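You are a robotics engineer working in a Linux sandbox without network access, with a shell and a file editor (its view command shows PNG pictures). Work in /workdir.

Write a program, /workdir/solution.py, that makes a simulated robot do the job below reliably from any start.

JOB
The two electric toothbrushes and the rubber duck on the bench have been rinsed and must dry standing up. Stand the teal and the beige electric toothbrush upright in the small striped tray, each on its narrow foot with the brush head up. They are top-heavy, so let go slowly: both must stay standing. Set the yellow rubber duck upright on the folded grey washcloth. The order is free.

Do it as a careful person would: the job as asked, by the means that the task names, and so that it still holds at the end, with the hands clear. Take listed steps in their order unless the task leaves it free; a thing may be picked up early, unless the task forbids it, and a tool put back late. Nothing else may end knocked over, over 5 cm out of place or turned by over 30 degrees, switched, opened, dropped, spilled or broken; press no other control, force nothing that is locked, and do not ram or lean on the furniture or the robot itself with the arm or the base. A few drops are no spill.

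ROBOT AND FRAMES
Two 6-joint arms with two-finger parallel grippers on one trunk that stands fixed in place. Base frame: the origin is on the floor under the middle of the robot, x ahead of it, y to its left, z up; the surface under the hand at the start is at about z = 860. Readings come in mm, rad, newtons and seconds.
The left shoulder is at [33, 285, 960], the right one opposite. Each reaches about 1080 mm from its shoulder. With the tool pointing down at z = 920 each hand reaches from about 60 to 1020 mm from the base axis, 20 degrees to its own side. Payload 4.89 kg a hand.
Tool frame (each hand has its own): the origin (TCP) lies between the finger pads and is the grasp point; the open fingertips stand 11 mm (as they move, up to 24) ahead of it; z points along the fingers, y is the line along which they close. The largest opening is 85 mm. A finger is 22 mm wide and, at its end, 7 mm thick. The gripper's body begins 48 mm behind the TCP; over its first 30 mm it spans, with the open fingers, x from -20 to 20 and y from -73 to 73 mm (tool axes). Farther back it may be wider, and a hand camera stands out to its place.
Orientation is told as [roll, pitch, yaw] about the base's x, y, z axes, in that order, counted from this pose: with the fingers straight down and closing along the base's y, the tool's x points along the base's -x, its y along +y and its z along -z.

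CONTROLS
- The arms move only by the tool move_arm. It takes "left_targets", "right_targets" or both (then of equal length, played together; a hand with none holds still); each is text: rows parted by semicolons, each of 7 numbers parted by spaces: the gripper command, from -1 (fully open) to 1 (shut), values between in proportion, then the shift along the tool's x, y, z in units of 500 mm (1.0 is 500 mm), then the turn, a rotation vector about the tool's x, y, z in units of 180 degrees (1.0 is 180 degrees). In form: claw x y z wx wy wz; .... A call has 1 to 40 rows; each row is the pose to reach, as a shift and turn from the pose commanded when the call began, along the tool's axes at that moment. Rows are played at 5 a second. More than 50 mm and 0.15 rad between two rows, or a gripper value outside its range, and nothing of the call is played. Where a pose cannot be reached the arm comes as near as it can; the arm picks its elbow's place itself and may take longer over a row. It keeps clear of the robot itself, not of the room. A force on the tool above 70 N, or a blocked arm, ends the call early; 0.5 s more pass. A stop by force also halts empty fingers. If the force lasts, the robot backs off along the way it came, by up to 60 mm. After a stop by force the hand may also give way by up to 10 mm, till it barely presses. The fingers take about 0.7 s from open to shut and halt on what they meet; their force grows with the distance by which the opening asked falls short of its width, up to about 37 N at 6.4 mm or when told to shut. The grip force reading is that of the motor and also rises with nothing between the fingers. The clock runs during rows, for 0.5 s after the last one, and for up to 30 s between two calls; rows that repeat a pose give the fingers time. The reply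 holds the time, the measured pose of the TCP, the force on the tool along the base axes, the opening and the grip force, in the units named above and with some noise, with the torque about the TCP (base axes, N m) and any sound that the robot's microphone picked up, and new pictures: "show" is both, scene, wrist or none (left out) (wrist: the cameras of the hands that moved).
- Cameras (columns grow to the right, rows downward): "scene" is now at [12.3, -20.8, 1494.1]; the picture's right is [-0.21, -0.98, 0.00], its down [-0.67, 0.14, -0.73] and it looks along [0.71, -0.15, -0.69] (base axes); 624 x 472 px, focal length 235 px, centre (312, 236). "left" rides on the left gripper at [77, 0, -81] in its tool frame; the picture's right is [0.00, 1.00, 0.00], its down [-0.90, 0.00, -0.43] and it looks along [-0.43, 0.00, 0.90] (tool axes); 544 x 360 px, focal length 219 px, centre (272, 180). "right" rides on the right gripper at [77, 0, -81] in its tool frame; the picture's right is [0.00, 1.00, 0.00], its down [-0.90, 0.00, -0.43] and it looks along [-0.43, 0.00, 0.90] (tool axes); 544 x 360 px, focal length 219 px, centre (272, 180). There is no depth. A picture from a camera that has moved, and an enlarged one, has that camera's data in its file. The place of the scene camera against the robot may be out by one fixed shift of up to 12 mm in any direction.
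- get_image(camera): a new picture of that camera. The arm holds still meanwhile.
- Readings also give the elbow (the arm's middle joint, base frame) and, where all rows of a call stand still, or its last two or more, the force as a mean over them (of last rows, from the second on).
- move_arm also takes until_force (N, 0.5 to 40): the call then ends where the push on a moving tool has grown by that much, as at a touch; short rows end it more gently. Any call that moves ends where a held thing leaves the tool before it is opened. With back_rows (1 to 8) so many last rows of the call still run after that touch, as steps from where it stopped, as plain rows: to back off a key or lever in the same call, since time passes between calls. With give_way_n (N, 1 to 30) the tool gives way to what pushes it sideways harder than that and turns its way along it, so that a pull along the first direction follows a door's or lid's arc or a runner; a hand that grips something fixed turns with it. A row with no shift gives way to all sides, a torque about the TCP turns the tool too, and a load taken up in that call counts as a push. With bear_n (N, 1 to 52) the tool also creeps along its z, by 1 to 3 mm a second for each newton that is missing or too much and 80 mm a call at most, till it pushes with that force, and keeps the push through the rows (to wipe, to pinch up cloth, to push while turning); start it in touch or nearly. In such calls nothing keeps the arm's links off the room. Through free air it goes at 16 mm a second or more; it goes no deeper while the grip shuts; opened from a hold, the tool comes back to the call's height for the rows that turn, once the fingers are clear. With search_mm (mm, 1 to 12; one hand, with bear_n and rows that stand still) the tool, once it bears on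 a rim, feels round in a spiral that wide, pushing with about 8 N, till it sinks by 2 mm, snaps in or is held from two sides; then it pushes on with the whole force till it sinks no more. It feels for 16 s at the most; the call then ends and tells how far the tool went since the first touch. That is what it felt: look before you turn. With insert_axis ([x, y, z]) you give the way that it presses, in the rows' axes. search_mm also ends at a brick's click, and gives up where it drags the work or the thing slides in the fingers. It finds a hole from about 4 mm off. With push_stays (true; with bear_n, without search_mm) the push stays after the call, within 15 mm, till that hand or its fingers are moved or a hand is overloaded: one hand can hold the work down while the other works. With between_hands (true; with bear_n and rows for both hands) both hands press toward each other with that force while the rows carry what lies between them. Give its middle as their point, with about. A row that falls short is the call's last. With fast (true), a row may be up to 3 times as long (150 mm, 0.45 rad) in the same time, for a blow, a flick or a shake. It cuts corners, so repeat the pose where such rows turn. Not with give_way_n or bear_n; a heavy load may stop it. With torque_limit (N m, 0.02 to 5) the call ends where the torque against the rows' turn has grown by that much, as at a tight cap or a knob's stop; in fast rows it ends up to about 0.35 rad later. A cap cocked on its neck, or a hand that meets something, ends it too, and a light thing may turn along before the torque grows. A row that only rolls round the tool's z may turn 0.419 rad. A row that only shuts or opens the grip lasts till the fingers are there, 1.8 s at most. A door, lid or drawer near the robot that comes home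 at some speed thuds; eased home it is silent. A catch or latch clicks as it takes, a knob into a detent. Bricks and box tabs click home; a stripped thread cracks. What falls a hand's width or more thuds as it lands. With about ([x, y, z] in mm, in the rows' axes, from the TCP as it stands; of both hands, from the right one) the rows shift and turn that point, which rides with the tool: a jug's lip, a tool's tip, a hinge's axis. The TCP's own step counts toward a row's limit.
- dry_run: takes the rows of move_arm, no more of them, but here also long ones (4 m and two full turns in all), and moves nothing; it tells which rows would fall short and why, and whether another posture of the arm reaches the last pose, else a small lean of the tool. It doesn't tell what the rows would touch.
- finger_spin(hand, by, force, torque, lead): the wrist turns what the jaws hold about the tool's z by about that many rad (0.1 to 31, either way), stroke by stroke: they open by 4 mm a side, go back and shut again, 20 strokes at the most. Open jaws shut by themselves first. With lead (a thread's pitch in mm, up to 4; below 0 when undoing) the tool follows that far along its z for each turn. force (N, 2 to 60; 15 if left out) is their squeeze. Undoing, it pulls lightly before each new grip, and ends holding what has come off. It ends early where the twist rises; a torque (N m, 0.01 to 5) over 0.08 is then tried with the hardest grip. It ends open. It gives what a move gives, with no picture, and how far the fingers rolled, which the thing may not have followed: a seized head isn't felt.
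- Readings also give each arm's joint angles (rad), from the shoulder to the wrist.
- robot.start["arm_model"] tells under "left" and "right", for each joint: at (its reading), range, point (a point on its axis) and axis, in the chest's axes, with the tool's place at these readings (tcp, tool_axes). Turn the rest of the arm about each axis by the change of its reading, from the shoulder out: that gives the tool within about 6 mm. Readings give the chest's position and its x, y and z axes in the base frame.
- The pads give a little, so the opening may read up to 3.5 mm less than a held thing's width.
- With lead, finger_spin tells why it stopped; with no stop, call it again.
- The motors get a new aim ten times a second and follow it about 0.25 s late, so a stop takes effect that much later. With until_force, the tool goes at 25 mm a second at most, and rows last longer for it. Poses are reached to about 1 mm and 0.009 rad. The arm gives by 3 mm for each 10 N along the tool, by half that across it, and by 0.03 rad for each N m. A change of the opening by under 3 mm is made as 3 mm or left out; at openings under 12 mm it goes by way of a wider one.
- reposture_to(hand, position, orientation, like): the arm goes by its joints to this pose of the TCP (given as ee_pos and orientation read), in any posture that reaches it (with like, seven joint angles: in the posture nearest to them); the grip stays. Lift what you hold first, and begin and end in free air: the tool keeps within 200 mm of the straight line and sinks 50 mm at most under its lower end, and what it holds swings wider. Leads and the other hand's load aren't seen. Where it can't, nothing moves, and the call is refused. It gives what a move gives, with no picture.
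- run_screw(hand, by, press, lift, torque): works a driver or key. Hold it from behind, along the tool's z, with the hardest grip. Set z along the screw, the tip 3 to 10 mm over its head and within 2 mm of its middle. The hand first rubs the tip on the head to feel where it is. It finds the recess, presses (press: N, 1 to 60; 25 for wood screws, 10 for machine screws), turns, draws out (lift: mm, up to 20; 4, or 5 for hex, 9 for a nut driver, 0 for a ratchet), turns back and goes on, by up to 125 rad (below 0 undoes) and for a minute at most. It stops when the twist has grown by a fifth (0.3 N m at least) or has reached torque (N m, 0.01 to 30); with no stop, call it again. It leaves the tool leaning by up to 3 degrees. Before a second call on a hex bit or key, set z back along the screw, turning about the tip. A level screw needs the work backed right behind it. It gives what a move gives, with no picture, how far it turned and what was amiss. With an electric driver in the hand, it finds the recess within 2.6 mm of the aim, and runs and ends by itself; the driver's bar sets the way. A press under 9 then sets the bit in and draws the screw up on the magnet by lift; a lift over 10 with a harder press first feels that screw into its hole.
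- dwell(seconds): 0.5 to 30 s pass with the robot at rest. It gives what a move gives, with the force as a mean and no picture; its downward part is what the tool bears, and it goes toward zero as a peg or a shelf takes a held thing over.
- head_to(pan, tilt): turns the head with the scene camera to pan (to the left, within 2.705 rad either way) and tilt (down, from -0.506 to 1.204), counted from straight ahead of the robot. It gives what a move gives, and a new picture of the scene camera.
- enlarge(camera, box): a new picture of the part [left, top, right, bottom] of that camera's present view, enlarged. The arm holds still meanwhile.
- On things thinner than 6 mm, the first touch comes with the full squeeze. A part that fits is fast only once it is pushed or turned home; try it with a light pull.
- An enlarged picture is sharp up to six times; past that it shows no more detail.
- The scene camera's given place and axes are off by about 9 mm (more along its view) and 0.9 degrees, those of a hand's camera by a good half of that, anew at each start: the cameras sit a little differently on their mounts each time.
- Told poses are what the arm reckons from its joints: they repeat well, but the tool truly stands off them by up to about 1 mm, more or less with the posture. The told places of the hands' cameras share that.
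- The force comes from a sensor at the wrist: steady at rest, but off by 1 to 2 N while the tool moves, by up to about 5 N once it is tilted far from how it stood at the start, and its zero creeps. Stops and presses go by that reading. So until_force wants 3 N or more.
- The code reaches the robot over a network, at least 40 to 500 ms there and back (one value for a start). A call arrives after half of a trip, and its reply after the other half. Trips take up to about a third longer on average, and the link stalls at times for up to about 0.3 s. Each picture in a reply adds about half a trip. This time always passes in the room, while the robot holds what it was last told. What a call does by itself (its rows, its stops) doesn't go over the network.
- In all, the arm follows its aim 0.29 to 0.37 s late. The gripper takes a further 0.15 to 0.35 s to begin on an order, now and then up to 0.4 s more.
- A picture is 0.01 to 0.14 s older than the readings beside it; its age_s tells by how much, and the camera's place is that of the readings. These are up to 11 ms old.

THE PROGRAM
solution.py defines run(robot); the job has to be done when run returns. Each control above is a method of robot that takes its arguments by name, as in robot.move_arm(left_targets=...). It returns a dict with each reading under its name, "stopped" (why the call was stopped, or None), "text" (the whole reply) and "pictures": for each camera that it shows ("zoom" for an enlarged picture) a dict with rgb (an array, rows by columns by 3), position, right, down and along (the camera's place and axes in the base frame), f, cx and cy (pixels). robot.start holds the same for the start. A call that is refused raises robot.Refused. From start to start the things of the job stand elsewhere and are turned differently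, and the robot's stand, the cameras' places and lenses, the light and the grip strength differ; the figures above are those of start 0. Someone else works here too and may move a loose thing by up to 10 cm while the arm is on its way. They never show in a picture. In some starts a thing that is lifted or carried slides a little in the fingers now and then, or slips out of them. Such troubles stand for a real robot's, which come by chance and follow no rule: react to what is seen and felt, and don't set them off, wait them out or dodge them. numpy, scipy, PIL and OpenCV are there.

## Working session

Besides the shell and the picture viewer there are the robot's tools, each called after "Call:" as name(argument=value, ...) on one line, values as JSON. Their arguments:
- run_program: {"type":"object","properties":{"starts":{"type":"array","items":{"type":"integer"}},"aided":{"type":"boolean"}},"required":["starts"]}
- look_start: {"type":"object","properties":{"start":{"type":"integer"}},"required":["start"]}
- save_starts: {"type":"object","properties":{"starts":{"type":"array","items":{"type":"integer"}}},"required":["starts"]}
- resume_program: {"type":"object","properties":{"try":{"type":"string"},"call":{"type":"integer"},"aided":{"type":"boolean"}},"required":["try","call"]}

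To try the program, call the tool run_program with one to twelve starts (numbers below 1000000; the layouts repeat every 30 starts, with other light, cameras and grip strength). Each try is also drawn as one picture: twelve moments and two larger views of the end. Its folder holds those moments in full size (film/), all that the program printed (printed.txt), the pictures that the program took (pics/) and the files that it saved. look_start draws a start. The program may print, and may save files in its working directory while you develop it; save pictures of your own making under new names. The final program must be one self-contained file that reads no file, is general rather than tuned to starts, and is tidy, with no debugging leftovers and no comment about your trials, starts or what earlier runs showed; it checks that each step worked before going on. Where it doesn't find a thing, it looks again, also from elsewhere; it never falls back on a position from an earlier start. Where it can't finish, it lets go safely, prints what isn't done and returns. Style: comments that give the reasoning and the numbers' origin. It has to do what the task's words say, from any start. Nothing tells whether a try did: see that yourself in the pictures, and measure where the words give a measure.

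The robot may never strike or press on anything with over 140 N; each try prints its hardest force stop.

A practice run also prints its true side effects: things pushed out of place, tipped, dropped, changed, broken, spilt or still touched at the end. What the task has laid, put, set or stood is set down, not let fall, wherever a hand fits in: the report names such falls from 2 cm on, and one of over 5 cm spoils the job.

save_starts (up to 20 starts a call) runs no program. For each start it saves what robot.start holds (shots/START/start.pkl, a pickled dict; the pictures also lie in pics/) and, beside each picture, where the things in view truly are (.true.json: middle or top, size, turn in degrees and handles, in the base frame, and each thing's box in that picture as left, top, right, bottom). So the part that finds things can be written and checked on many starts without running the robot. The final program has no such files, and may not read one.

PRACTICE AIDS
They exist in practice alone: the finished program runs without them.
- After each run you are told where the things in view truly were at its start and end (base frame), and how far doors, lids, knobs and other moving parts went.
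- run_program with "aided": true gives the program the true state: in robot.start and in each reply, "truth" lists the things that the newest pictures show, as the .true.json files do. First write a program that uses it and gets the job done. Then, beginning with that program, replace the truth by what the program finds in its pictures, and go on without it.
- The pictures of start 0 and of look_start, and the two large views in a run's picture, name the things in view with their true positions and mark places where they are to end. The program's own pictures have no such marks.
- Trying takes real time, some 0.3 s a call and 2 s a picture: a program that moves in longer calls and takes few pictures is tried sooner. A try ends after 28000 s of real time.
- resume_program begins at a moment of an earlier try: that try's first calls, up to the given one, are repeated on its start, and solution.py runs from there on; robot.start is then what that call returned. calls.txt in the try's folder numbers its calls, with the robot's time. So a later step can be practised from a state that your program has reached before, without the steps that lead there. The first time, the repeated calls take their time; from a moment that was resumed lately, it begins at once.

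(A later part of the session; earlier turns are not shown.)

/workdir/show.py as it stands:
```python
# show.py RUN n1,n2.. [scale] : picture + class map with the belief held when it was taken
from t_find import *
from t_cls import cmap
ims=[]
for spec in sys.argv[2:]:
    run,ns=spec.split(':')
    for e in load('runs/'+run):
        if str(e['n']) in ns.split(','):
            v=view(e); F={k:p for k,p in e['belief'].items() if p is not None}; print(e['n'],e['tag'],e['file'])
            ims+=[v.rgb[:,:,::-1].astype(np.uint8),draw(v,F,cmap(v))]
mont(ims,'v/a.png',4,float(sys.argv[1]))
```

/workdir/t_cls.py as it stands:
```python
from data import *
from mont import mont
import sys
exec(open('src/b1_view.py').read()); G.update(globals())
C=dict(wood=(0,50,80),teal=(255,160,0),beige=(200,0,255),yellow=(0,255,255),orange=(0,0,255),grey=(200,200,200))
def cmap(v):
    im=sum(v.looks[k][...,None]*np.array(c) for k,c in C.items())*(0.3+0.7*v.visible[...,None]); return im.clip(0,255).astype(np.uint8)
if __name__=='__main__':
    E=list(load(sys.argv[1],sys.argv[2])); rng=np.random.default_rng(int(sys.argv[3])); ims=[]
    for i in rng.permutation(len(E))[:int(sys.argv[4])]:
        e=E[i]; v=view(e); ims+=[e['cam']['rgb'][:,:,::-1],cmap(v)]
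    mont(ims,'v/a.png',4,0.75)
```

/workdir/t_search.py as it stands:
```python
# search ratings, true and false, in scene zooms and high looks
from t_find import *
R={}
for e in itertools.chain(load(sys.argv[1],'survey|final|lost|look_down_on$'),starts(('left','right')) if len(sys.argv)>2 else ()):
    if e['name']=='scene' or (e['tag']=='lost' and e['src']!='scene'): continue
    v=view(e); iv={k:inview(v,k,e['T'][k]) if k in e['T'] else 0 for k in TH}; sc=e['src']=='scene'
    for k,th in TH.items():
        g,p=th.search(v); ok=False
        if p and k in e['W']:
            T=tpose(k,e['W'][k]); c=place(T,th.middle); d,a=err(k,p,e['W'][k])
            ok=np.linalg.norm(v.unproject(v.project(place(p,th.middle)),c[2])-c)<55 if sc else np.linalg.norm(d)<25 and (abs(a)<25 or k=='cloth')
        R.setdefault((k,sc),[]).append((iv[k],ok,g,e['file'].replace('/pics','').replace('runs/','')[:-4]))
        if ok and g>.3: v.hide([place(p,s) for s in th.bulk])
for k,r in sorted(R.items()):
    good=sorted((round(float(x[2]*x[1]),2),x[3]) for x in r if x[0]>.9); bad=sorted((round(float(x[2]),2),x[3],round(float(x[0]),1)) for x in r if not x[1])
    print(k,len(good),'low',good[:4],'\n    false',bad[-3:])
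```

```bash
cd /workdir
f(){ grep -v "survey\|look_down" runs/$1/log.txt | cut -c1-95 | sed 's/ 0\.[0-9]s//; s/stopped in row//'; }; f 009_start36 | sed -n 8,16p; echo; f 009_start38 | sed -n 7,40p; echo; grep -h "L.measure" runs/009*/log.txt | awk '{print $4,$(NF-2),$NF}' | tr '\n' ';'
```

```text
30 P.relay right cost 16 lean 0 open 60 [-140.  -80.   -7.] 2
37 L.take right cost 16 lean 0 open 60 opening 27.2
41 L.measure beige [-1 0 0] 0.7 change 5.7
45 L.let_go [ 586.6 -164.8  875.6] heading 2
52 B.measure beige [-2 -2 7] 6.8 z 884
# 58 Setback: the beige toothbrush has moved.
65 B.measure beige [-2 -2 7] 6.4 z 884
# 71 Setback: the beige toothbrush has moved.
78 B.measure beige [-2 -2 7] 6.3 z 884

33 L.let_go [ 608.3 -139.9  882.8] heading -52
35 J.confirm duck [ 2 -2 1] 0
42 B.measure beige [ 1 -1 -0] 0.1 z 876
42 P.relay left cost 17 lean 0 open 60 [-100.   60.    0.] 0
49 L.take left cost 17 lean 0 open 60 opening 27.2
53 L.measure beige [ 0 -1 0] 0.2 change 0.2
57 L.let_go [631.   78.5 875.3] heading -0
64 B.measure beige [-1 -1 -0] 0.4 z 876
71 L.take left cost 25 lean 30 open 60 opening 27.2
78 L.measure beige [1 0 2] 0.8 change 0.6
82 L.let_go [631.6  78.4 876.8] heading -0
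# 82 Setback: the striped tray is out of sight.
89 B.measure beige [ 0 -1 -0] 0.5 z 876
96 L.take left cost 25 lean 30 open 60 opening 27.2
103 L.measure beige [1 0 1] 0.8 change 0.9
107 L.let_go [630.6  78.9 877.3] heading -1
# 107 Setback: the striped tray is out of sight.
114 B.measure beige [ 0 -1 -0] 0.2 z 876
121 L.take left cost 20 lean 35 open 60 opening 27.2
   # 126 STOP  4 (left hand): the held thing left the tool; the commanded pose is
   # 126 heard: click, thud, click
# 126 Setback:  4 (left hand): the held thing left the tool.
# 128 Setback: the striped tray is out of sight.
135 B.measure teal [ 0 -1 -0] 0.2 z 876
142 L.take left cost 19 lean 35 open 60 opening 27.2
144 J.still_there tray [-0 1 0] 2 True
146 J.still_there tray [-1 2 0] 2 True
147 L.measure teal [-0 1 0] 0.4 change 0.9
151 L.measure teal [ 1 -1 1] 2.9 change 3.6
   # 153 STOP  9 (left hand): the force on the tool changed by as much as was ask
155 L.let_go [645.5 216.2 866.1] heading -40
157 J.confirm teal [-2 1 2] 0.6
164 B.measure beige [-1 0 2] 2.1 z 876
171 L.take left cost 41 lean 40 open 44 opening 26.9

beige 0.7 5.7;teal 1.1 1.3;teal 1.2 0.0;beige 0.7 0.4;beige 0.6 0.6;teal 0.3 3.3;teal 1.8 2.3;beige 0.2 0.2;beige 0.8 0.6;beige 0.8 0.9;teal 0.4 0.9;teal 2.9 3.6;beige 0.3 2.1;beige 4.4 4.7;beige 0.7 0.7;beige 1.1 1.4;beige 1.9 2.9;teal 49.4 7.4;teal 0.2 0.4;beige 1.4 1.3;beige 0.6 1.8;teal 0.9 0.0;teal 1.2 0.2;beige 2.1 2.3;beige 0.7 0.6;beige 0.5 0.7;teal 0.5 0.7;teal 2.4 1.5;
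```

```bash
cd /workdir; grep -B3 -A6 "49.4" runs/009*/log.txt | cut -c1-150 | sed 's/runs.009_//'; python3 show.py 0.8 009_start36:52,57 009_start38:73,127,151,162
```

```text
start39/log.txt-88 L.take 0.1s left cost 24 lean 30 open 60 opening 27.3
start39/log.txt-90 J.still_there 0.0s tray [2 0 0] 0 True
start39/log.txt-92 J.still_there 0.0s tray [2 2 0] 0 True
start39/log.txt:93 L.measure 0.1s teal [-0 0 -1] 49.4 change 7.4
start39/log.txt-97 L.measure 0.1s teal [ 0 -0 -2] 0.2 change 0.4
start39/log.txt-   # 98 STOP stopped in row 13 (left hand): the force on the tool changed by as much as was asked; the 
start39/log.txt-100 L.let_go 0.0s [702.8 227.3 862.8] heading -60
start39/log.txt-102 J.confirm 0.0s teal [ 1 -1 -1] 0.6
start39/log.txt-106 B.survey 0.2s duck [ 1 1 -0] 1 | beige [-1 2 0] 0.1 | teal [ 1 -1 -1] 0.2 | tray [2 2 0] 0 | cloth [ 0 -4 0] -1
start39/log.txt-END t 173.5 {'beige': (array([643., 167., 939.]), 0), 'teal': (array([702., 228., 939.]), 0), 'tray': (array([673., 197., 875
52 beige:inspect/close_view runs/009_start36/pics/064_zoom.png
57 beige:take runs/009_start36/pics/070_right.png
73 beige:deliver runs/009_start38/pics/089_left.png
151 teal:deliver/set_down/measure/close_view runs/009_start38/pics/179_zoom.png
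```

View /workdir/v/a.png

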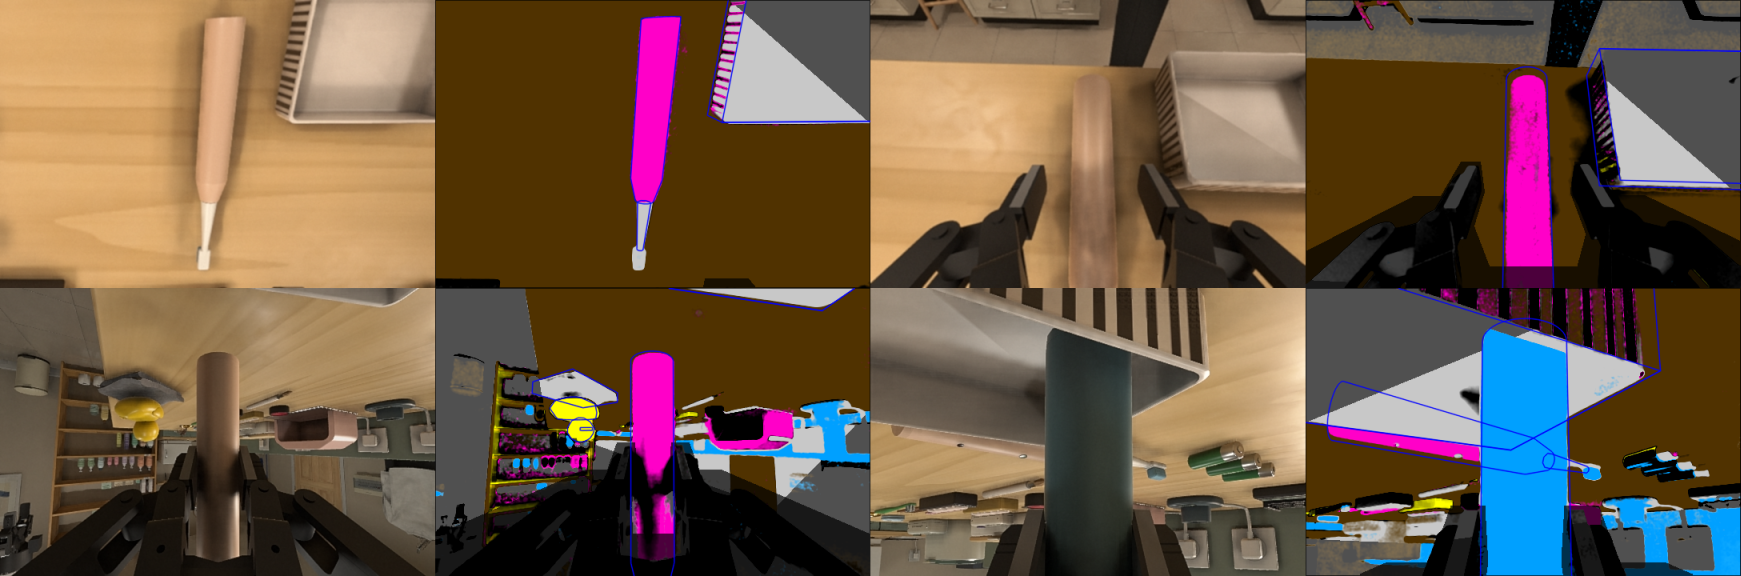

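```bash
cd /workdir && wc -l src/*.py && cat src/a_head.py src/b1_view.py
```

```text
   68 src/a_head.py
  208 src/b1_view.py
  286 src/b2_things.py
  157 src/c_arm.py
  161 src/d_bench.py
  192 src/e_plan.py
  275 src/f_job.py
  147 src/x_aided.py
   83 src/y_dev.py
 1577 total
"""Stand two electric toothbrushes in the striped tray and set the rubber duck on the washcloth.

Lengths are in mm and in the base frame unless a name says otherwise.  A pose is a pair
(position, rotation matrix).  The sizes of the things were measured on the things themselves.
"""
import itertools
from collections import namedtuple

import cv2
import numpy as np
from scipy import ndimage, optimize
from scipy.spatial import ConvexHull, cKDTree
from scipy.spatial.transform import Rotation

BENCH = 860.0
UP = np.array([0.0, 0.0, 1.0])
FINGERS_DOWN = np.diag([-1.0, 1.0, -1.0])       # the tool's axes at orientation [0, 0, 0]


class Setback(Exception):
    """A step did not work out; the caller looks again and decides anew."""


def unit(vector):
    return vector / np.linalg.norm(vector, axis=-1, keepdims=True)


def turn(axis, degrees):
    return Rotation.from_rotvec(np.radians(degrees) * np.asarray(axis, float)).as_matrix()


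def heading(degrees):
    return np.array([np.cos(np.radians(degrees)), np.sin(np.radians(degrees)), 0.0])


def bearing(vector):
    return np.degrees(np.arctan2(vector[1], vector[0]))


def angle_between(a, b):
    return np.degrees(np.arccos(np.clip(unit(a) @ unit(b), -1, 1)))


def swing(a, b):
    """The shortest rotation that takes direction a to direction b."""
    return Rotation.align_vectors([b], [a])[0].as_matrix()


def at_height(point, z):
    return np.array([point[0], point[1], z])


def shifted(pose, shift):
    return pose[0] + shift, pose[1]


def compose(outer, inner):
    return outer[0] + outer[1] @ inner[0], outer[1] @ inner[1]


def inverse(pose):
    return -pose[1].T @ pose[0], pose[1].T


def place(pose, points):
    return pose[0] + np.asarray(points) @ pose[1].T


# ---------------------------------------------------------------------------------------------
# Pictures
# ---------------------------------------------------------------------------------------------

def ramp(value, zero, one):
    return np.clip((value - zero) / (one - zero), 0, 1)


def box(xs, ys, zs):
    return np.array(list(itertools.product(xs, ys, zs)), float)


def sample(image, pixels):
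    """The image's values between pixels; pixels has (column, row) as its last axis."""
    grid = pixels.reshape(-1, pixels.shape[-2], 2).astype(np.float32)
    values = cv2.remap(image, grid, None, cv2.INTER_LINEAR, borderMode=cv2.BORDER_REPLICATE)
    return values.reshape(pixels.shape[:-1] + image.shape[2:])


def climb(score, steps, rounds):
    """Maximises score(x) from x = 0 by a pattern search that halves its steps `rounds` times."""
    moves = np.diag(np.array(steps, float))[np.nonzero(steps)]
    x = np.zeros(len(steps))
    best = score(x)
    for _ in range(rounds):
        for _ in range(12):
            before = x
            for move in moves:
                for trial in (x + move, x - move):
                    value = score(trial)
                    if value > best:
                        x, best = trial, value
                        break
            if x is before:
                break
            stride = x - before                     # follow a slanting ridge while that pays
            while (value := score(x + stride)) > best:
                x, best = x + stride, value
        moves = moves / 2
    return x, best


class View:
    """A picture with its camera, and how much each pixel looks like each material (0 to 1)."""

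    def __init__(self, picture):
        self.rgb = picture["rgb"].astype(np.float32)
        self.height, self.width = self.rgb.shape[:2]
        self.position = np.array(picture["position"], float)
        self.axes = np.column_stack([picture["right"], picture["down"], picture["along"]])
        self.focal = picture["f"]
        self.centre = np.array([picture["cx"], picture["cy"]]) - 0.5    # array indices count middles
        self.visible = np.pad(np.ones((self.height - 2, self.width - 2), np.float32), 1)
        self.looks = self.classify()
        self.running_votes = {}

    def classify(self):
        """Colours are log ratios of channels less those of the wood, which cancels cast and light.

        Typical values (red, yellow, light): teal -0.42, -0.37, -0.25; beige 0, -0.15, 0; duck
        0.03, 1.1, -0.15; tray -0.11, -0.26, 0.07; cloth -0.16, -0.32, -0.2.  The limits lie
        midway between them.
        """
        smooth = cv2.GaussianBlur(self.rgb, (0, 0), 0.9)
        r, g, b = np.moveaxis(np.log(smooth + 8), 2, 0)
        red, yellow = r - g, g - b
        wooden = ((red > 0.05) & (red < 0.4) & (yellow > 0.22) & (yellow < 0.75)
                  & (smooth[..., 1] > 80) & (smooth[..., 0] < 250))
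        wood = [np.median(c[wooden]) for c in (red, yellow, g)] if wooden.mean() > 0.02 else (0.19, 0.34, 5.14)
        red, yellow, light = red - wood[0], yellow - wood[1], g - wood[2]
        self.light = light
        # Grain, shade and glare move the wood along red = 0.82 yellow; beige and grey lie 0.12 off
        # that line.  Where glare has clipped the red channel, only yellow and light are left.
        shade, clipped = light.clip(-0.45, 0.2), smooth[..., 0] > 246
        pale = np.where(clipped, ramp(yellow + 0.3 * light, -0.075, -0.105),
                        ramp(red - 0.82 * yellow - 0.036 * shade, 0.055, 0.09))
        pink = np.where(clipped, ramp(yellow + 0.3 * light, -0.18, -0.155),
                        ramp(red - 0.3 * yellow + 0.07 * shade, -0.005, 0.02))
        cool = ramp(yellow + 0.08 * light, -0.13, -0.19)
        greenish = ramp(red - 0.3 * yellow, -0.085, -0.125) * ~clipped
        looks = {
            "teal": greenish * ramp(yellow, -0.52, -0.46) * ramp(yellow, -0.02, -0.08),
            "beige": pale * pink * ramp(yellow + 0.08 * light, -0.26, -0.22) * ramp(red, 0.2, 0.15)
            * ramp(light, -1.2, -0.9),
            "yellow": ramp(yellow, 0.16, 0.36) * ramp(red, -0.24, -0.18),
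            "orange": ramp(yellow, 0.0, 0.15) * ramp(red, 0.22, 0.36),
            "grey": cool * (1 - pink) * (1 - greenish) * ramp(light, -1.3, -1.0),
            "wood": (1 - pale) * (1 - cool * ~clipped) * ramp(yellow, 0.26, 0.16) * ramp(light, -0.9, -0.7)
            * np.maximum(ramp(red - 0.82 * yellow, -0.09, -0.06), clipped),
        }
        looks["white"] = looks["grey"] * ramp(light, -0.45, -0.15)
        looks["warm grey"] = looks["grey"] * ramp(red + yellow + 0.1 * light, -0.44, -0.38)     # tray, not cloth
        looks["yellow"] = ndimage.grey_closing(looks["yellow"], 5)      # fills eyes and highlights
        # The tray's outer walls are dark brown and off-white, and tinted by the wood beside them.
        looks["drab"] = (1 - looks["wood"]) * (1 - looks["yellow"]) * (1 - looks["teal"])
        # Floor and cabinets are grey too, so beyond the outline of the wood grey tells nothing.
        self.bench = np.zeros(light.shape, np.uint8)
        wood_pixels = cv2.findNonZero(ndimage.binary_opening(looks["wood"] > 0.8, np.ones((7, 7))).astype(np.uint8))
        if wood_pixels is not None:
            cv2.fillConvexPoly(self.bench, cv2.convexHull(wood_pixels), 1)
        for name in ("grey", "drab"):
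            looks[name] = np.where(self.bench, looks[name], np.minimum(looks[name], 0.4))
        return {name: look.astype(np.float32) for name, look in looks.items()}

    def project(self, points):
        local = (np.asarray(points) - self.position) @ self.axes
        return self.centre + self.focal * local[..., :2] / np.maximum(local[..., 2:], 5.0)

    def unproject(self, pixels, z):
        """The points at height z that these pixels show."""
        flat = (np.asarray(pixels, float) - self.centre) / self.focal
        rays = flat @ self.axes[:, :2].T + self.axes[:, 2]
        return self.position + rays * ((z - self.position[2]) / np.minimum(rays[..., 2:], -0.05))

    def outline(self, points):
        return cv2.convexHull(self.project(points).astype(np.float32))[:, 0]

    def stencil(self, solids):
        """1 where any of these convex solids appears."""
        mask = np.zeros((self.height, self.width), np.uint8)
        for points in solids:
            corners = np.round(16 * self.outline(points).clip(-1e5, 1e5)).astype(np.int32)
            cv2.fillConvexPoly(mask, corners, 1, shift=4)
        return mask

    def hide(self, solids, margin=2):
        """Marks the pixels behind these solids as telling nothing, for or against."""
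        self.visible[cv2.dilate(self.stencil(solids), np.ones((2 * margin + 1,) * 2, np.uint8)) > 0] = 0
        self.running_votes = {}

    def votes(self, material, corners):
        """Inside a convex polygon: the pixels of that material less all others, to a fraction of a pixel."""
        if material not in self.running_votes:
            votes = (2 * self.looks[material] - 1) * self.visible
            self.running_votes[material] = np.pad(np.cumsum(votes, 1, dtype=float), ((0, 0), (1, 1)))
        running = self.running_votes[material]
        top, bottom = corners[:, 1].min(), corners[:, 1].max()
        rows = np.arange(max(0, round(top)), min(self.height - 1, round(bottom)) + 1)
        if len(rows) == 0 or top == bottom:
            return 0.0
        first = corners[:, 1].argmin()
        ring = np.concatenate([corners[first:], corners[:first + 1]])
        last = ring[:, 1].argmax()
        sums = []
        for side in (ring[:last + 1], ring[:last - 1:-1]):
            columns = (np.interp(rows, side[:, 1], side[:, 0]) + 0.5).clip(0, self.width)
            whole = columns.astype(int)
            sums.append(running[rows, whole] + (columns - whole) * (running[rows, whole + 1] - running[rows, whole]))
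        share = np.minimum(rows + 0.5, bottom) - np.maximum(rows - 0.5, top)
        return float(share @ (sums[0] - sums[1]))


def fingertip_reach(opening):
    """How far the fingertips stand ahead of the TCP: an arc from 24 mm shut to 11 mm open."""
    return 24 - 13 * (opening / 85) ** 2


def finger_solids(opening):
    """Convex solids (tool frame) that cover what the hand camera sees of its own gripper."""
    half, tip = opening / 2, fingertip_reach(opening)
    pad = box((-11, 11), (half, half + 10), (tip - 38, tip))
    links = np.concatenate([box((-14, 14), (half, half + 20), (tip - 33,)), box((-20, 20), (6, 75), (-58,))])
    return [solid * [1, side, 1] for solid in (pad, links) for side in (-1, 1)] + [
        box((-20, 20), (-45, 45), (-70, -48))]


def remount(view, tool, correction):
    """Moves the view's camera by a shift in the tool's axes and a roll (degrees) about its sight."""
    view.position = view.position + tool[1] @ correction[:3]
    view.axes = view.axes @ turn(UP, correction[3])


# The free outline of a fully open fingertip as the hand camera sees it (tool frame, y counted
# outward from the gripping face): up its back, over its end, and down the far edge of its face.
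FINGERTIP = np.array([(9.3, 8.0, 4), (9.0, 8.3, 11), (9.0, 0.15, 11), (-10.4, 0.15, 11), (-11.0, 0.5, -14)])


def mount_correction(view, tool, opening):
    """How the hand camera truly sits, from where it sees the edges of the open black fingertips.

    The mount is off by some 5 mm, too much for a grip with 8 mm to spare on each side.  Returns
    the correction for remount() and the share of the edges that were found there.
    """
    points, normals = [], []
    for side in (-1, 1):
        chain = place(tool, (FINGERTIP + [0, opening / 2, 0]) * [1, side, 1])
        for a, b, count in zip(chain, chain[1:], (6, 12, 12, 14)):
            points.append(a + np.linspace(0.15, 0.85, count)[:, None] * (b - a))
            along = unit(view.project(b) - view.project(a))
            normals.append(np.tile(side * np.array([-along[1], along[0]]), (count, 1)))
    points, normals = np.concatenate(points), np.concatenate(normals)
    brightness = np.minimum(np.exp(view.light), 1.0)

    def contrast(correction, gap):
        local = (points - view.position - tool[1] @ correction[:3]) @ view.axes @ turn(UP, correction[3])
        pixels = view.centre + view.focal * local[:, :2] / local[:, 2:]
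        outside, inside = sample(brightness, np.stack([pixels + gap * normals, pixels - gap * normals]))
        return outside - inside

    grid = box(np.arange(-14, 15, 2), np.arange(-14, 15, 2), np.arange(-12, 13, 3)) @ view.axes.T @ tool[1]
    correction = max(np.pad(grid, ((0, 0), (0, 1))), key=lambda c: contrast(c, 3.5).sum())
    for gap, steps in ((2.5, (1, 1, 1, 0.5)), (1.0, (0.5, 0.5, 0.5, 0.25))):
        def guess(x):
            return correction + np.append(tool[1].T @ view.axes @ x[:3], x[3])
        correction = guess(climb(lambda x: contrast(guess(x), gap).sum(), steps, 4)[0])
    return correction, np.mean(contrast(correction, 2.0) > 0.2)
```

```bash
cd /workdir && cat src/b2_things.py
```

```text
# ---------------------------------------------------------------------------------------------
# The things, and how they are found in a picture
# ---------------------------------------------------------------------------------------------

TRAY_FLOOR, TRAY_RIM, CLOTH_TOP = BENCH + 4, BENCH + 30, BENCH + 21
# The part of the bench's plane that either hand can reach, in cells of 6 mm.
CELL = 6.0
CELLS = np.stack(np.meshgrid(np.arange(300, 1020, CELL), np.arange(-850, 850, CELL), BENCH, indexing="ij"), -1)[:, :, 0]


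def loft(*rings, corners=24):
    """The points of level ellipses, each given as (z, half length, half width, x of its middle)."""
    circle = np.array([heading(angle) for angle in np.arange(corners) * 360 / corners])
    return np.concatenate([circle * [a, b, 0] + [x, 0, z] for z, a, b, x in rings])


def filling(solid):
    """Points 4 mm apart that fill a convex solid."""
    low, high = solid.min(0), solid.max(0)
    grid = box(*(np.linspace(a, b, int((b - a) / 4) + 2) for a, b in zip(low, high)))
    faces = ConvexHull(solid).equations
    return np.concatenate([solid, grid[(grid @ faces[:, :3].T + faces[:, 3]).max(1) < 0.5]])


def border(view, points, spacing):
    """Points round a convex solid's outline, about `spacing` mm apart, and its outward normals in the picture."""
    corners = points[cv2.convexHull(view.project(points).astype(np.float32), returnPoints=False)[:, 0]]
    ring = np.concatenate([corners, corners[:1]])
    run = np.append(0, np.cumsum(np.linalg.norm(np.diff(ring, axis=0), axis=1)))
    stops = np.arange(spacing / 2, run[-1], spacing)
    sides = np.diff(view.project(ring), axis=0)[np.searchsorted(run, stops) - 1]
    return np.column_stack([np.interp(stops, run, c) for c in ring.T]), unit(sides[:, ::-1] * [1, -1] + 1e-9)


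class Thing:
    """A thing of the job: its shape as convex solids in its own frame, and where it was last seen."""

    material = None         # the colour of `solids`
    edge_material = None
    solids = ()
    mark = None             # (colour, solid) of a small part that tells which way round the thing is
    yaws = ()               # the turns from which the search sets out
    pass_grade = 0.6
    least_showing = 0.7     # of less than this share of it, a picture tells too little
    slack = 4.0             # how far the true outline may lie from that of `solids`

    def __init__(self, name, bulk):
        self.name, self.bulk = name, bulk           # bulk: convex solids that make up all of it
        self.middle = (self.solids[0].min(0) + self.solids[0].max(0)) / 2
        self.points = np.concatenate([filling(solid) for solid in bulk])
        self.tree = cKDTree(self.points)
        self.pose = None                            # None while it is not known where the thing is

    @property
    def centre(self):
        return place(self.pose, self.middle)

    def distances(self, points):
        """How far each point is from the thing, up to 100 mm."""
        return self.tree.query(place(inverse(self.pose), points), distance_upper_bound=100)[0].clip(0, 100)

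    def showing(self, view, pose=None):
        """The share of it that ought to be in the picture."""
        return sample(view.visible, view.project(place(pose or self.pose, self.points[::7]))[None]).mean()

    def stances(self):
        """The ways it can rest, as (height of its middle, rotation)."""
        return [(BENCH + self.middle[2], turn(UP, yaw)) for yaw in self.yaws]

    def nudged(self, pose, shift, twist):
        """The pose shifted, and turned about the thing's middle by a rotation vector in degrees."""
        rotation = cv2.Rodrigues(np.radians(twist))[0] @ pose[1]
        return place(pose, self.middle) + shift - rotation @ self.middle, rotation

    def agreement(self, view, pose):
        """The pixels of the right colour inside the thing's outline less those of a wrong one."""
        outlines = [view.outline(place(pose, solid)) for solid in self.solids]
        total = sum(view.votes(self.material, outline) for outline in outlines)
        for pair in itertools.combinations(outlines, 2):
            area, overlap = cv2.intersectConvexConvex(*pair)
            if area > 1:
                total -= view.votes(self.material, cv2.convexHull(overlap)[:, 0])
        if self.mark:
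            total += 2 * view.votes(self.mark[0], view.outline(place(pose, self.mark[1])))
        return total

    def settle(self, view, pose, rounds=5):
        """Slides and turns the thing on its support till it agrees best with the picture."""
        centre = place(pose, self.middle)
        lengthwise = turn(UP, bearing(view.unproject(view.project(centre + pose[1][:, 2]), centre[2]) - centre))

        def guess(x):
            return self.nudged(pose, lengthwise @ at_height(x, 0), x[2] * UP)
        return guess(climb(lambda x: self.agreement(view, guess(x)), (8, 8, 10), rounds)[0])

    def edges(self, view, pose, reach):
        """The sharp edges within `reach` mm of the outline, which are truer than the colours' limits.

        Returns points of the outline (own frame), the pixels where they show, normals and weights.
        """
        points, normals = border(view, place(pose, self.solids[0]), 1.0)
        scale = view.focal / np.median((points - view.position) @ view.axes[:, 2]).clip(50)    # pixels a mm
        count = int(4 * max(2.5, reach * scale))                    # four probes to a pixel
        probes = view.project(points)[:, None] + np.arange(-count, count + 1)[:, None] / 4 * normals[:, None]
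        slope = ndimage.gaussian_filter(sample(view.rgb, probes), (1, 2.5, 0), order=(0, 1, 0), mode="nearest")
        width = 4 * max(1.5, 1.2 * scale)
        look = sample(view.looks[self.edge_material or self.material], probes)
        colour_ends = (-2.5 * width * ndimage.gaussian_filter1d(look, width, 1, order=1, mode="nearest")).clip(0)
        # A glossy rim mirrors what lies behind it and is lost in places, so neighbours are pooled.
        merit = ndimage.gaussian_filter1d(np.log1p(np.linalg.norm(slope, axis=2)) * (0.3 + colour_ends), 3, 0)
        best = merit.argmax(1)
        good = (sample(view.visible, probes).min(1) > 0.5) & (np.abs(best - count) < count - 1)
        weights = 0.6 * np.sqrt((merit.max(1) - merit.mean(1)).clip(0, 1))
        return place(inverse(pose), points[good]), probes[good, best[good]], normals[good], weights[good]

    def snap(self, view, pose, doubt):
        """Draws the outline onto the edges.  The pose is out by about `doubt`: mm along x, y, z, degrees about them."""
        def guess(x):
            return self.nudged(pose, *np.split(x * doubt, 2))

        def misses(x, points, pixels, normals, weights):
            miss = np.sum((view.project(place(guess(x), points)) - pixels) * normals, 1) / 0.7
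            return np.append(weights * np.sign(miss) * np.sqrt(np.log1p(miss ** 2)), x)     # strays count little

        x = np.zeros(6)
        for reach in (7.0, 3.0, 1.5):
            x = optimize.least_squares(misses, x, args=self.edges(view, guess(x), reach)).x
        return guess(x)

    def grade(self, view, pose):
        """The share of the outline that has the thing's colour just inside and not just outside."""
        contrasts, count = [], 0
        for solid in self.solids:
            points, normals = border(view, place(pose, solid), 5)
            reach = np.maximum(2.5, self.slack * view.focal / np.linalg.norm(points - view.position, axis=1))
            probes = view.project(points) + np.array([-1, 1])[:, None, None] * reach[:, None] * normals
            others = view.stencil([place(pose, other) for other in self.solids if other is not solid])
            free = sample(others, probes)[1] == 0
            inside, outside = sample(view.looks[self.material], probes) > 0.5
            contrasts.extend((inside & ~outside)[free & (sample(view.visible, probes).min(0) > 0.5)])
            count += free.sum()
        return sum(contrasts) / max(len(contrasts), 0.35 * count)       # a third at least has to show

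    def likeness(self, view, pose):
        """0 to 1, from what tells it from other things of its colour and size."""
        return 1.0

    def follow(self, view):
        """Its pose if it is still about where it was, else None."""
        pose = self.settle(view, self.pose)
        near = np.linalg.norm(place(pose, self.middle) - self.centre) < 30
        return pose if near and self.grade(view, pose) > self.pass_grade else None

    def search(self, view):
        """The best (grade, pose) among all patches of the thing's colour within reach."""
        cells = CELLS + 20 * UP
        patches = ndimage.gaussian_filter(
            sample(view.looks[self.material] * view.visible * view.bench, view.project(cells)), 24 / CELL)
        steep = unit(view.position - cells)[..., 2] > 0.45      # a flat look tells nothing of distance
        peaks = (patches == ndimage.maximum_filter(patches, 7)) & (patches > 0.2) & steep
        best = (0.0, None)
        for seed in view.project(cells[peaks][np.argsort(-patches[peaks])[:20]]):
            poses = [(view.unproject(seed, z) - rotation @ self.middle, rotation) for z, rotation in self.stances()]
            for rounds, keep in ((1, 4), (5, 1)):
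                poses = sorted((self.settle(view, pose, rounds) for pose in poses),
                               key=lambda pose: -self.agreement(view, pose))[:keep]
            rating = self.grade(view, poses[0]) * self.likeness(view, poses[0])
            rating *= ramp(self.showing(view, poses[0]), self.least_showing - 0.4, self.least_showing)
            best = max(best, (rating, poses[0]), key=lambda found: found[0])
        return best


class Brush(Thing):
    """Its origin is the middle of the foot, and z runs toward the head."""

    solids = (loft((0, 14.55, 14.55, 0), (129, 13.55, 13.55, 0), (150, 8, 8, 0), corners=48),)
    mark = ("white", loft((152, 6, 6, 0), (200, 3, 3, 0), corners=8))

    balls = np.array([(0, 0, s, 16) for s in range(10, 145, 15)] + [(0, 0, s, 9) for s in range(160, 221, 15)], float)
    grip_widths = (24.0, 30.5)      # 28 mm where it is held; the pads give by up to 3.5 mm
    release = (24, 27, 30, 33, 36, 42, 52)
    clearance = 44.0                # over the tray's floor, so that the foot passes 18 mm over the rim
    LYING = BENCH + 16.5            # the height of its middle: 14.5 on its side, 17 on its key

    def __init__(self, colour):
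        neck_and_head = loft((150, 7, 7, 0), (222, 10, 10, 0), corners=8)
        super().__init__(f"{colour} toothbrush", (self.solids[0], neck_and_head))
        self.material = colour

    @property
    def axis(self):
        return self.pose[1][:, 2]

    def stances(self):
        lying = [(self.LYING, swing(UP, heading(yaw))) for yaw in range(0, 360, 20)]
        return lying + [(TRAY_FLOOR + self.middle[2], np.eye(3))]

    def measure(self, view):
        """Finds height and slope too, from the handle's width in an enlarged view: it may lie on something."""
        pose = self.settle(view, self.pose)
        if self.axis[2] > 0.9:
            self.pose = pose
            return
        for _ in range(3):
            pose = self.snap(view, pose, (10, 10, 10, 8, 8, 8))
        self.pose = pose
        if self.centre[2] < self.LYING + 7 and abs(self.axis[2]) < 0.12:       # flat, for all that can be told
            rotation = swing(UP, at_height(self.axis, 0.025))
            middle = view.unproject(view.project(self.centre), self.LYING)
            self.pose = self.settle(view, (middle - rotation @ self.middle, rotation))

    def likeness(self, view, pose):
        """Unlike the pill box, a handle ends after 150 mm; unlike the comb, it goes on in a neck."""
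        telling = view.visible * (1 - view.stencil([place(pose, self.solids[0])]))
        across = unit(np.cross(pose[1][:, 2], pose[0] - view.position))

        def share(material, start, end, beside=0):
            points = place(pose, np.outer(np.arange(start, end, 3), UP))
            pixels = view.project(np.stack([points - beside * across, points + beside * across]))
            return np.where(sample(telling, pixels) > 0.5, sample(view.looks[material], pixels), 0.5).mean()
        flaws = (share("wood", 156, 216), share(self.material, 165, 200, 11), share(self.material, -45, -20))
        return 1 - 0.6 * ramp(max(flaws), 0.3, 0.8)


class Duck(Thing):
    """Its origin is under its middle, and x runs toward the beak."""

    material = "yellow"
    solids = (loft((1, 12, 12, -3), (10, 33, 32, -3), (23, 39, 35.5, -6), (35, 15, 34, 1), (37, 8, 17, -31)),
              loft((32, 6, 6, 17), (38, 16, 16, 17), (50, 24, 22.5, 18.5), (59, 22, 22, 17), (69, 16, 16, 17),
                   (75, 6, 6, 17), corners=16))
    mark = ("orange", box((36, 42), (-11, 11), (47, 52)))
    yaws = range(0, 360, 30)
    balls = np.array([(-16, 0, 26, 28), (10, 0, 26, 28), (17, 0, 53, 25)], float)
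    grip_widths = (58.0, 76.0)      # 68 mm over the wings
    release = (66, 72, 78, 85)
    clearance = 19.0                # over the cloth

    def __init__(self):
        super().__init__("rubber duck", self.solids)


class Cloth(Thing):
    material = "grey"
    # It is folded a little askew, and its edges are wavy.
    solids = (np.array([(x, y, z) for x, y in ((53, 45), (-60, 52), (-53, -45), (60, -52)) for z in (0.0, 19.0)]),)
    yaws = range(0, 180, 30)
    slack = 9.0
    least_showing = 0.5

    def __init__(self):
        super().__init__("washcloth", self.solids)


class Tray(Thing):
    """Its origin is under its middle, and x runs along the longer sides."""

    material = "drab"
    edge_material = "grey"
    pass_grade = 0.4            # its shadow blurs the foot of the walls
    solids = (box((-64, 64), (-51, 51), (0, 30)),)
    mark = ("grey", box((-64, 64), (-51, 51), (30,)))
    yaws = range(0, 180, 30)
    slack = 6.0
    least_showing = 0.55

    def __init__(self):
        self.walls = [box((-64, 64), (48 * side, 51 * side), (0, 30)) for side in (-1, 1)]
        self.walls += [box((61 * side, 64 * side), (-51, 51), (0, 30)) for side in (-1, 1)]
        super().__init__("striped tray", (*self.walls, box((-64, 64), (-51, 51), (0, 4))))

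    def likeness(self, view, pose):
        """Stripes make the light ripple by 30 % along the outer walls; the cloth's folds, by 3 %."""
        ripples = [0.0]
        corners = place(pose, [(64, 51, 14), (-64, 51, 14), (-64, -51, 14), (64, -51, 14), (64, 51, 14)])
        for a, b in zip(corners, corners[1:]):
            pixels = view.project(np.linspace(a, b, 100)[8:-8])[None]
            seen = ndimage.minimum_filter1d(sample(view.visible, pixels)[0], 9) > 0.5
            if np.cross(b - a, UP) @ (view.position - a) > 0 and seen.sum() > 20:
                light = sample(view.light, pixels)[0]
                ripples.append(np.median(np.abs(light - ndimage.uniform_filter1d(light, 9))[seen]))
        # From straight above no outer wall shows, and only its warmer grey is left to go by.
        mouth = view.stencil([place(pose, self.mark[1])]) * view.visible
        warm = np.sum(mouth * view.looks["warm grey"]) / (mouth.sum() + 1)
        return max(ramp(max(ripples), 0.05, 0.12), 0.85 * ramp(warm, 0.4, 0.7))
```

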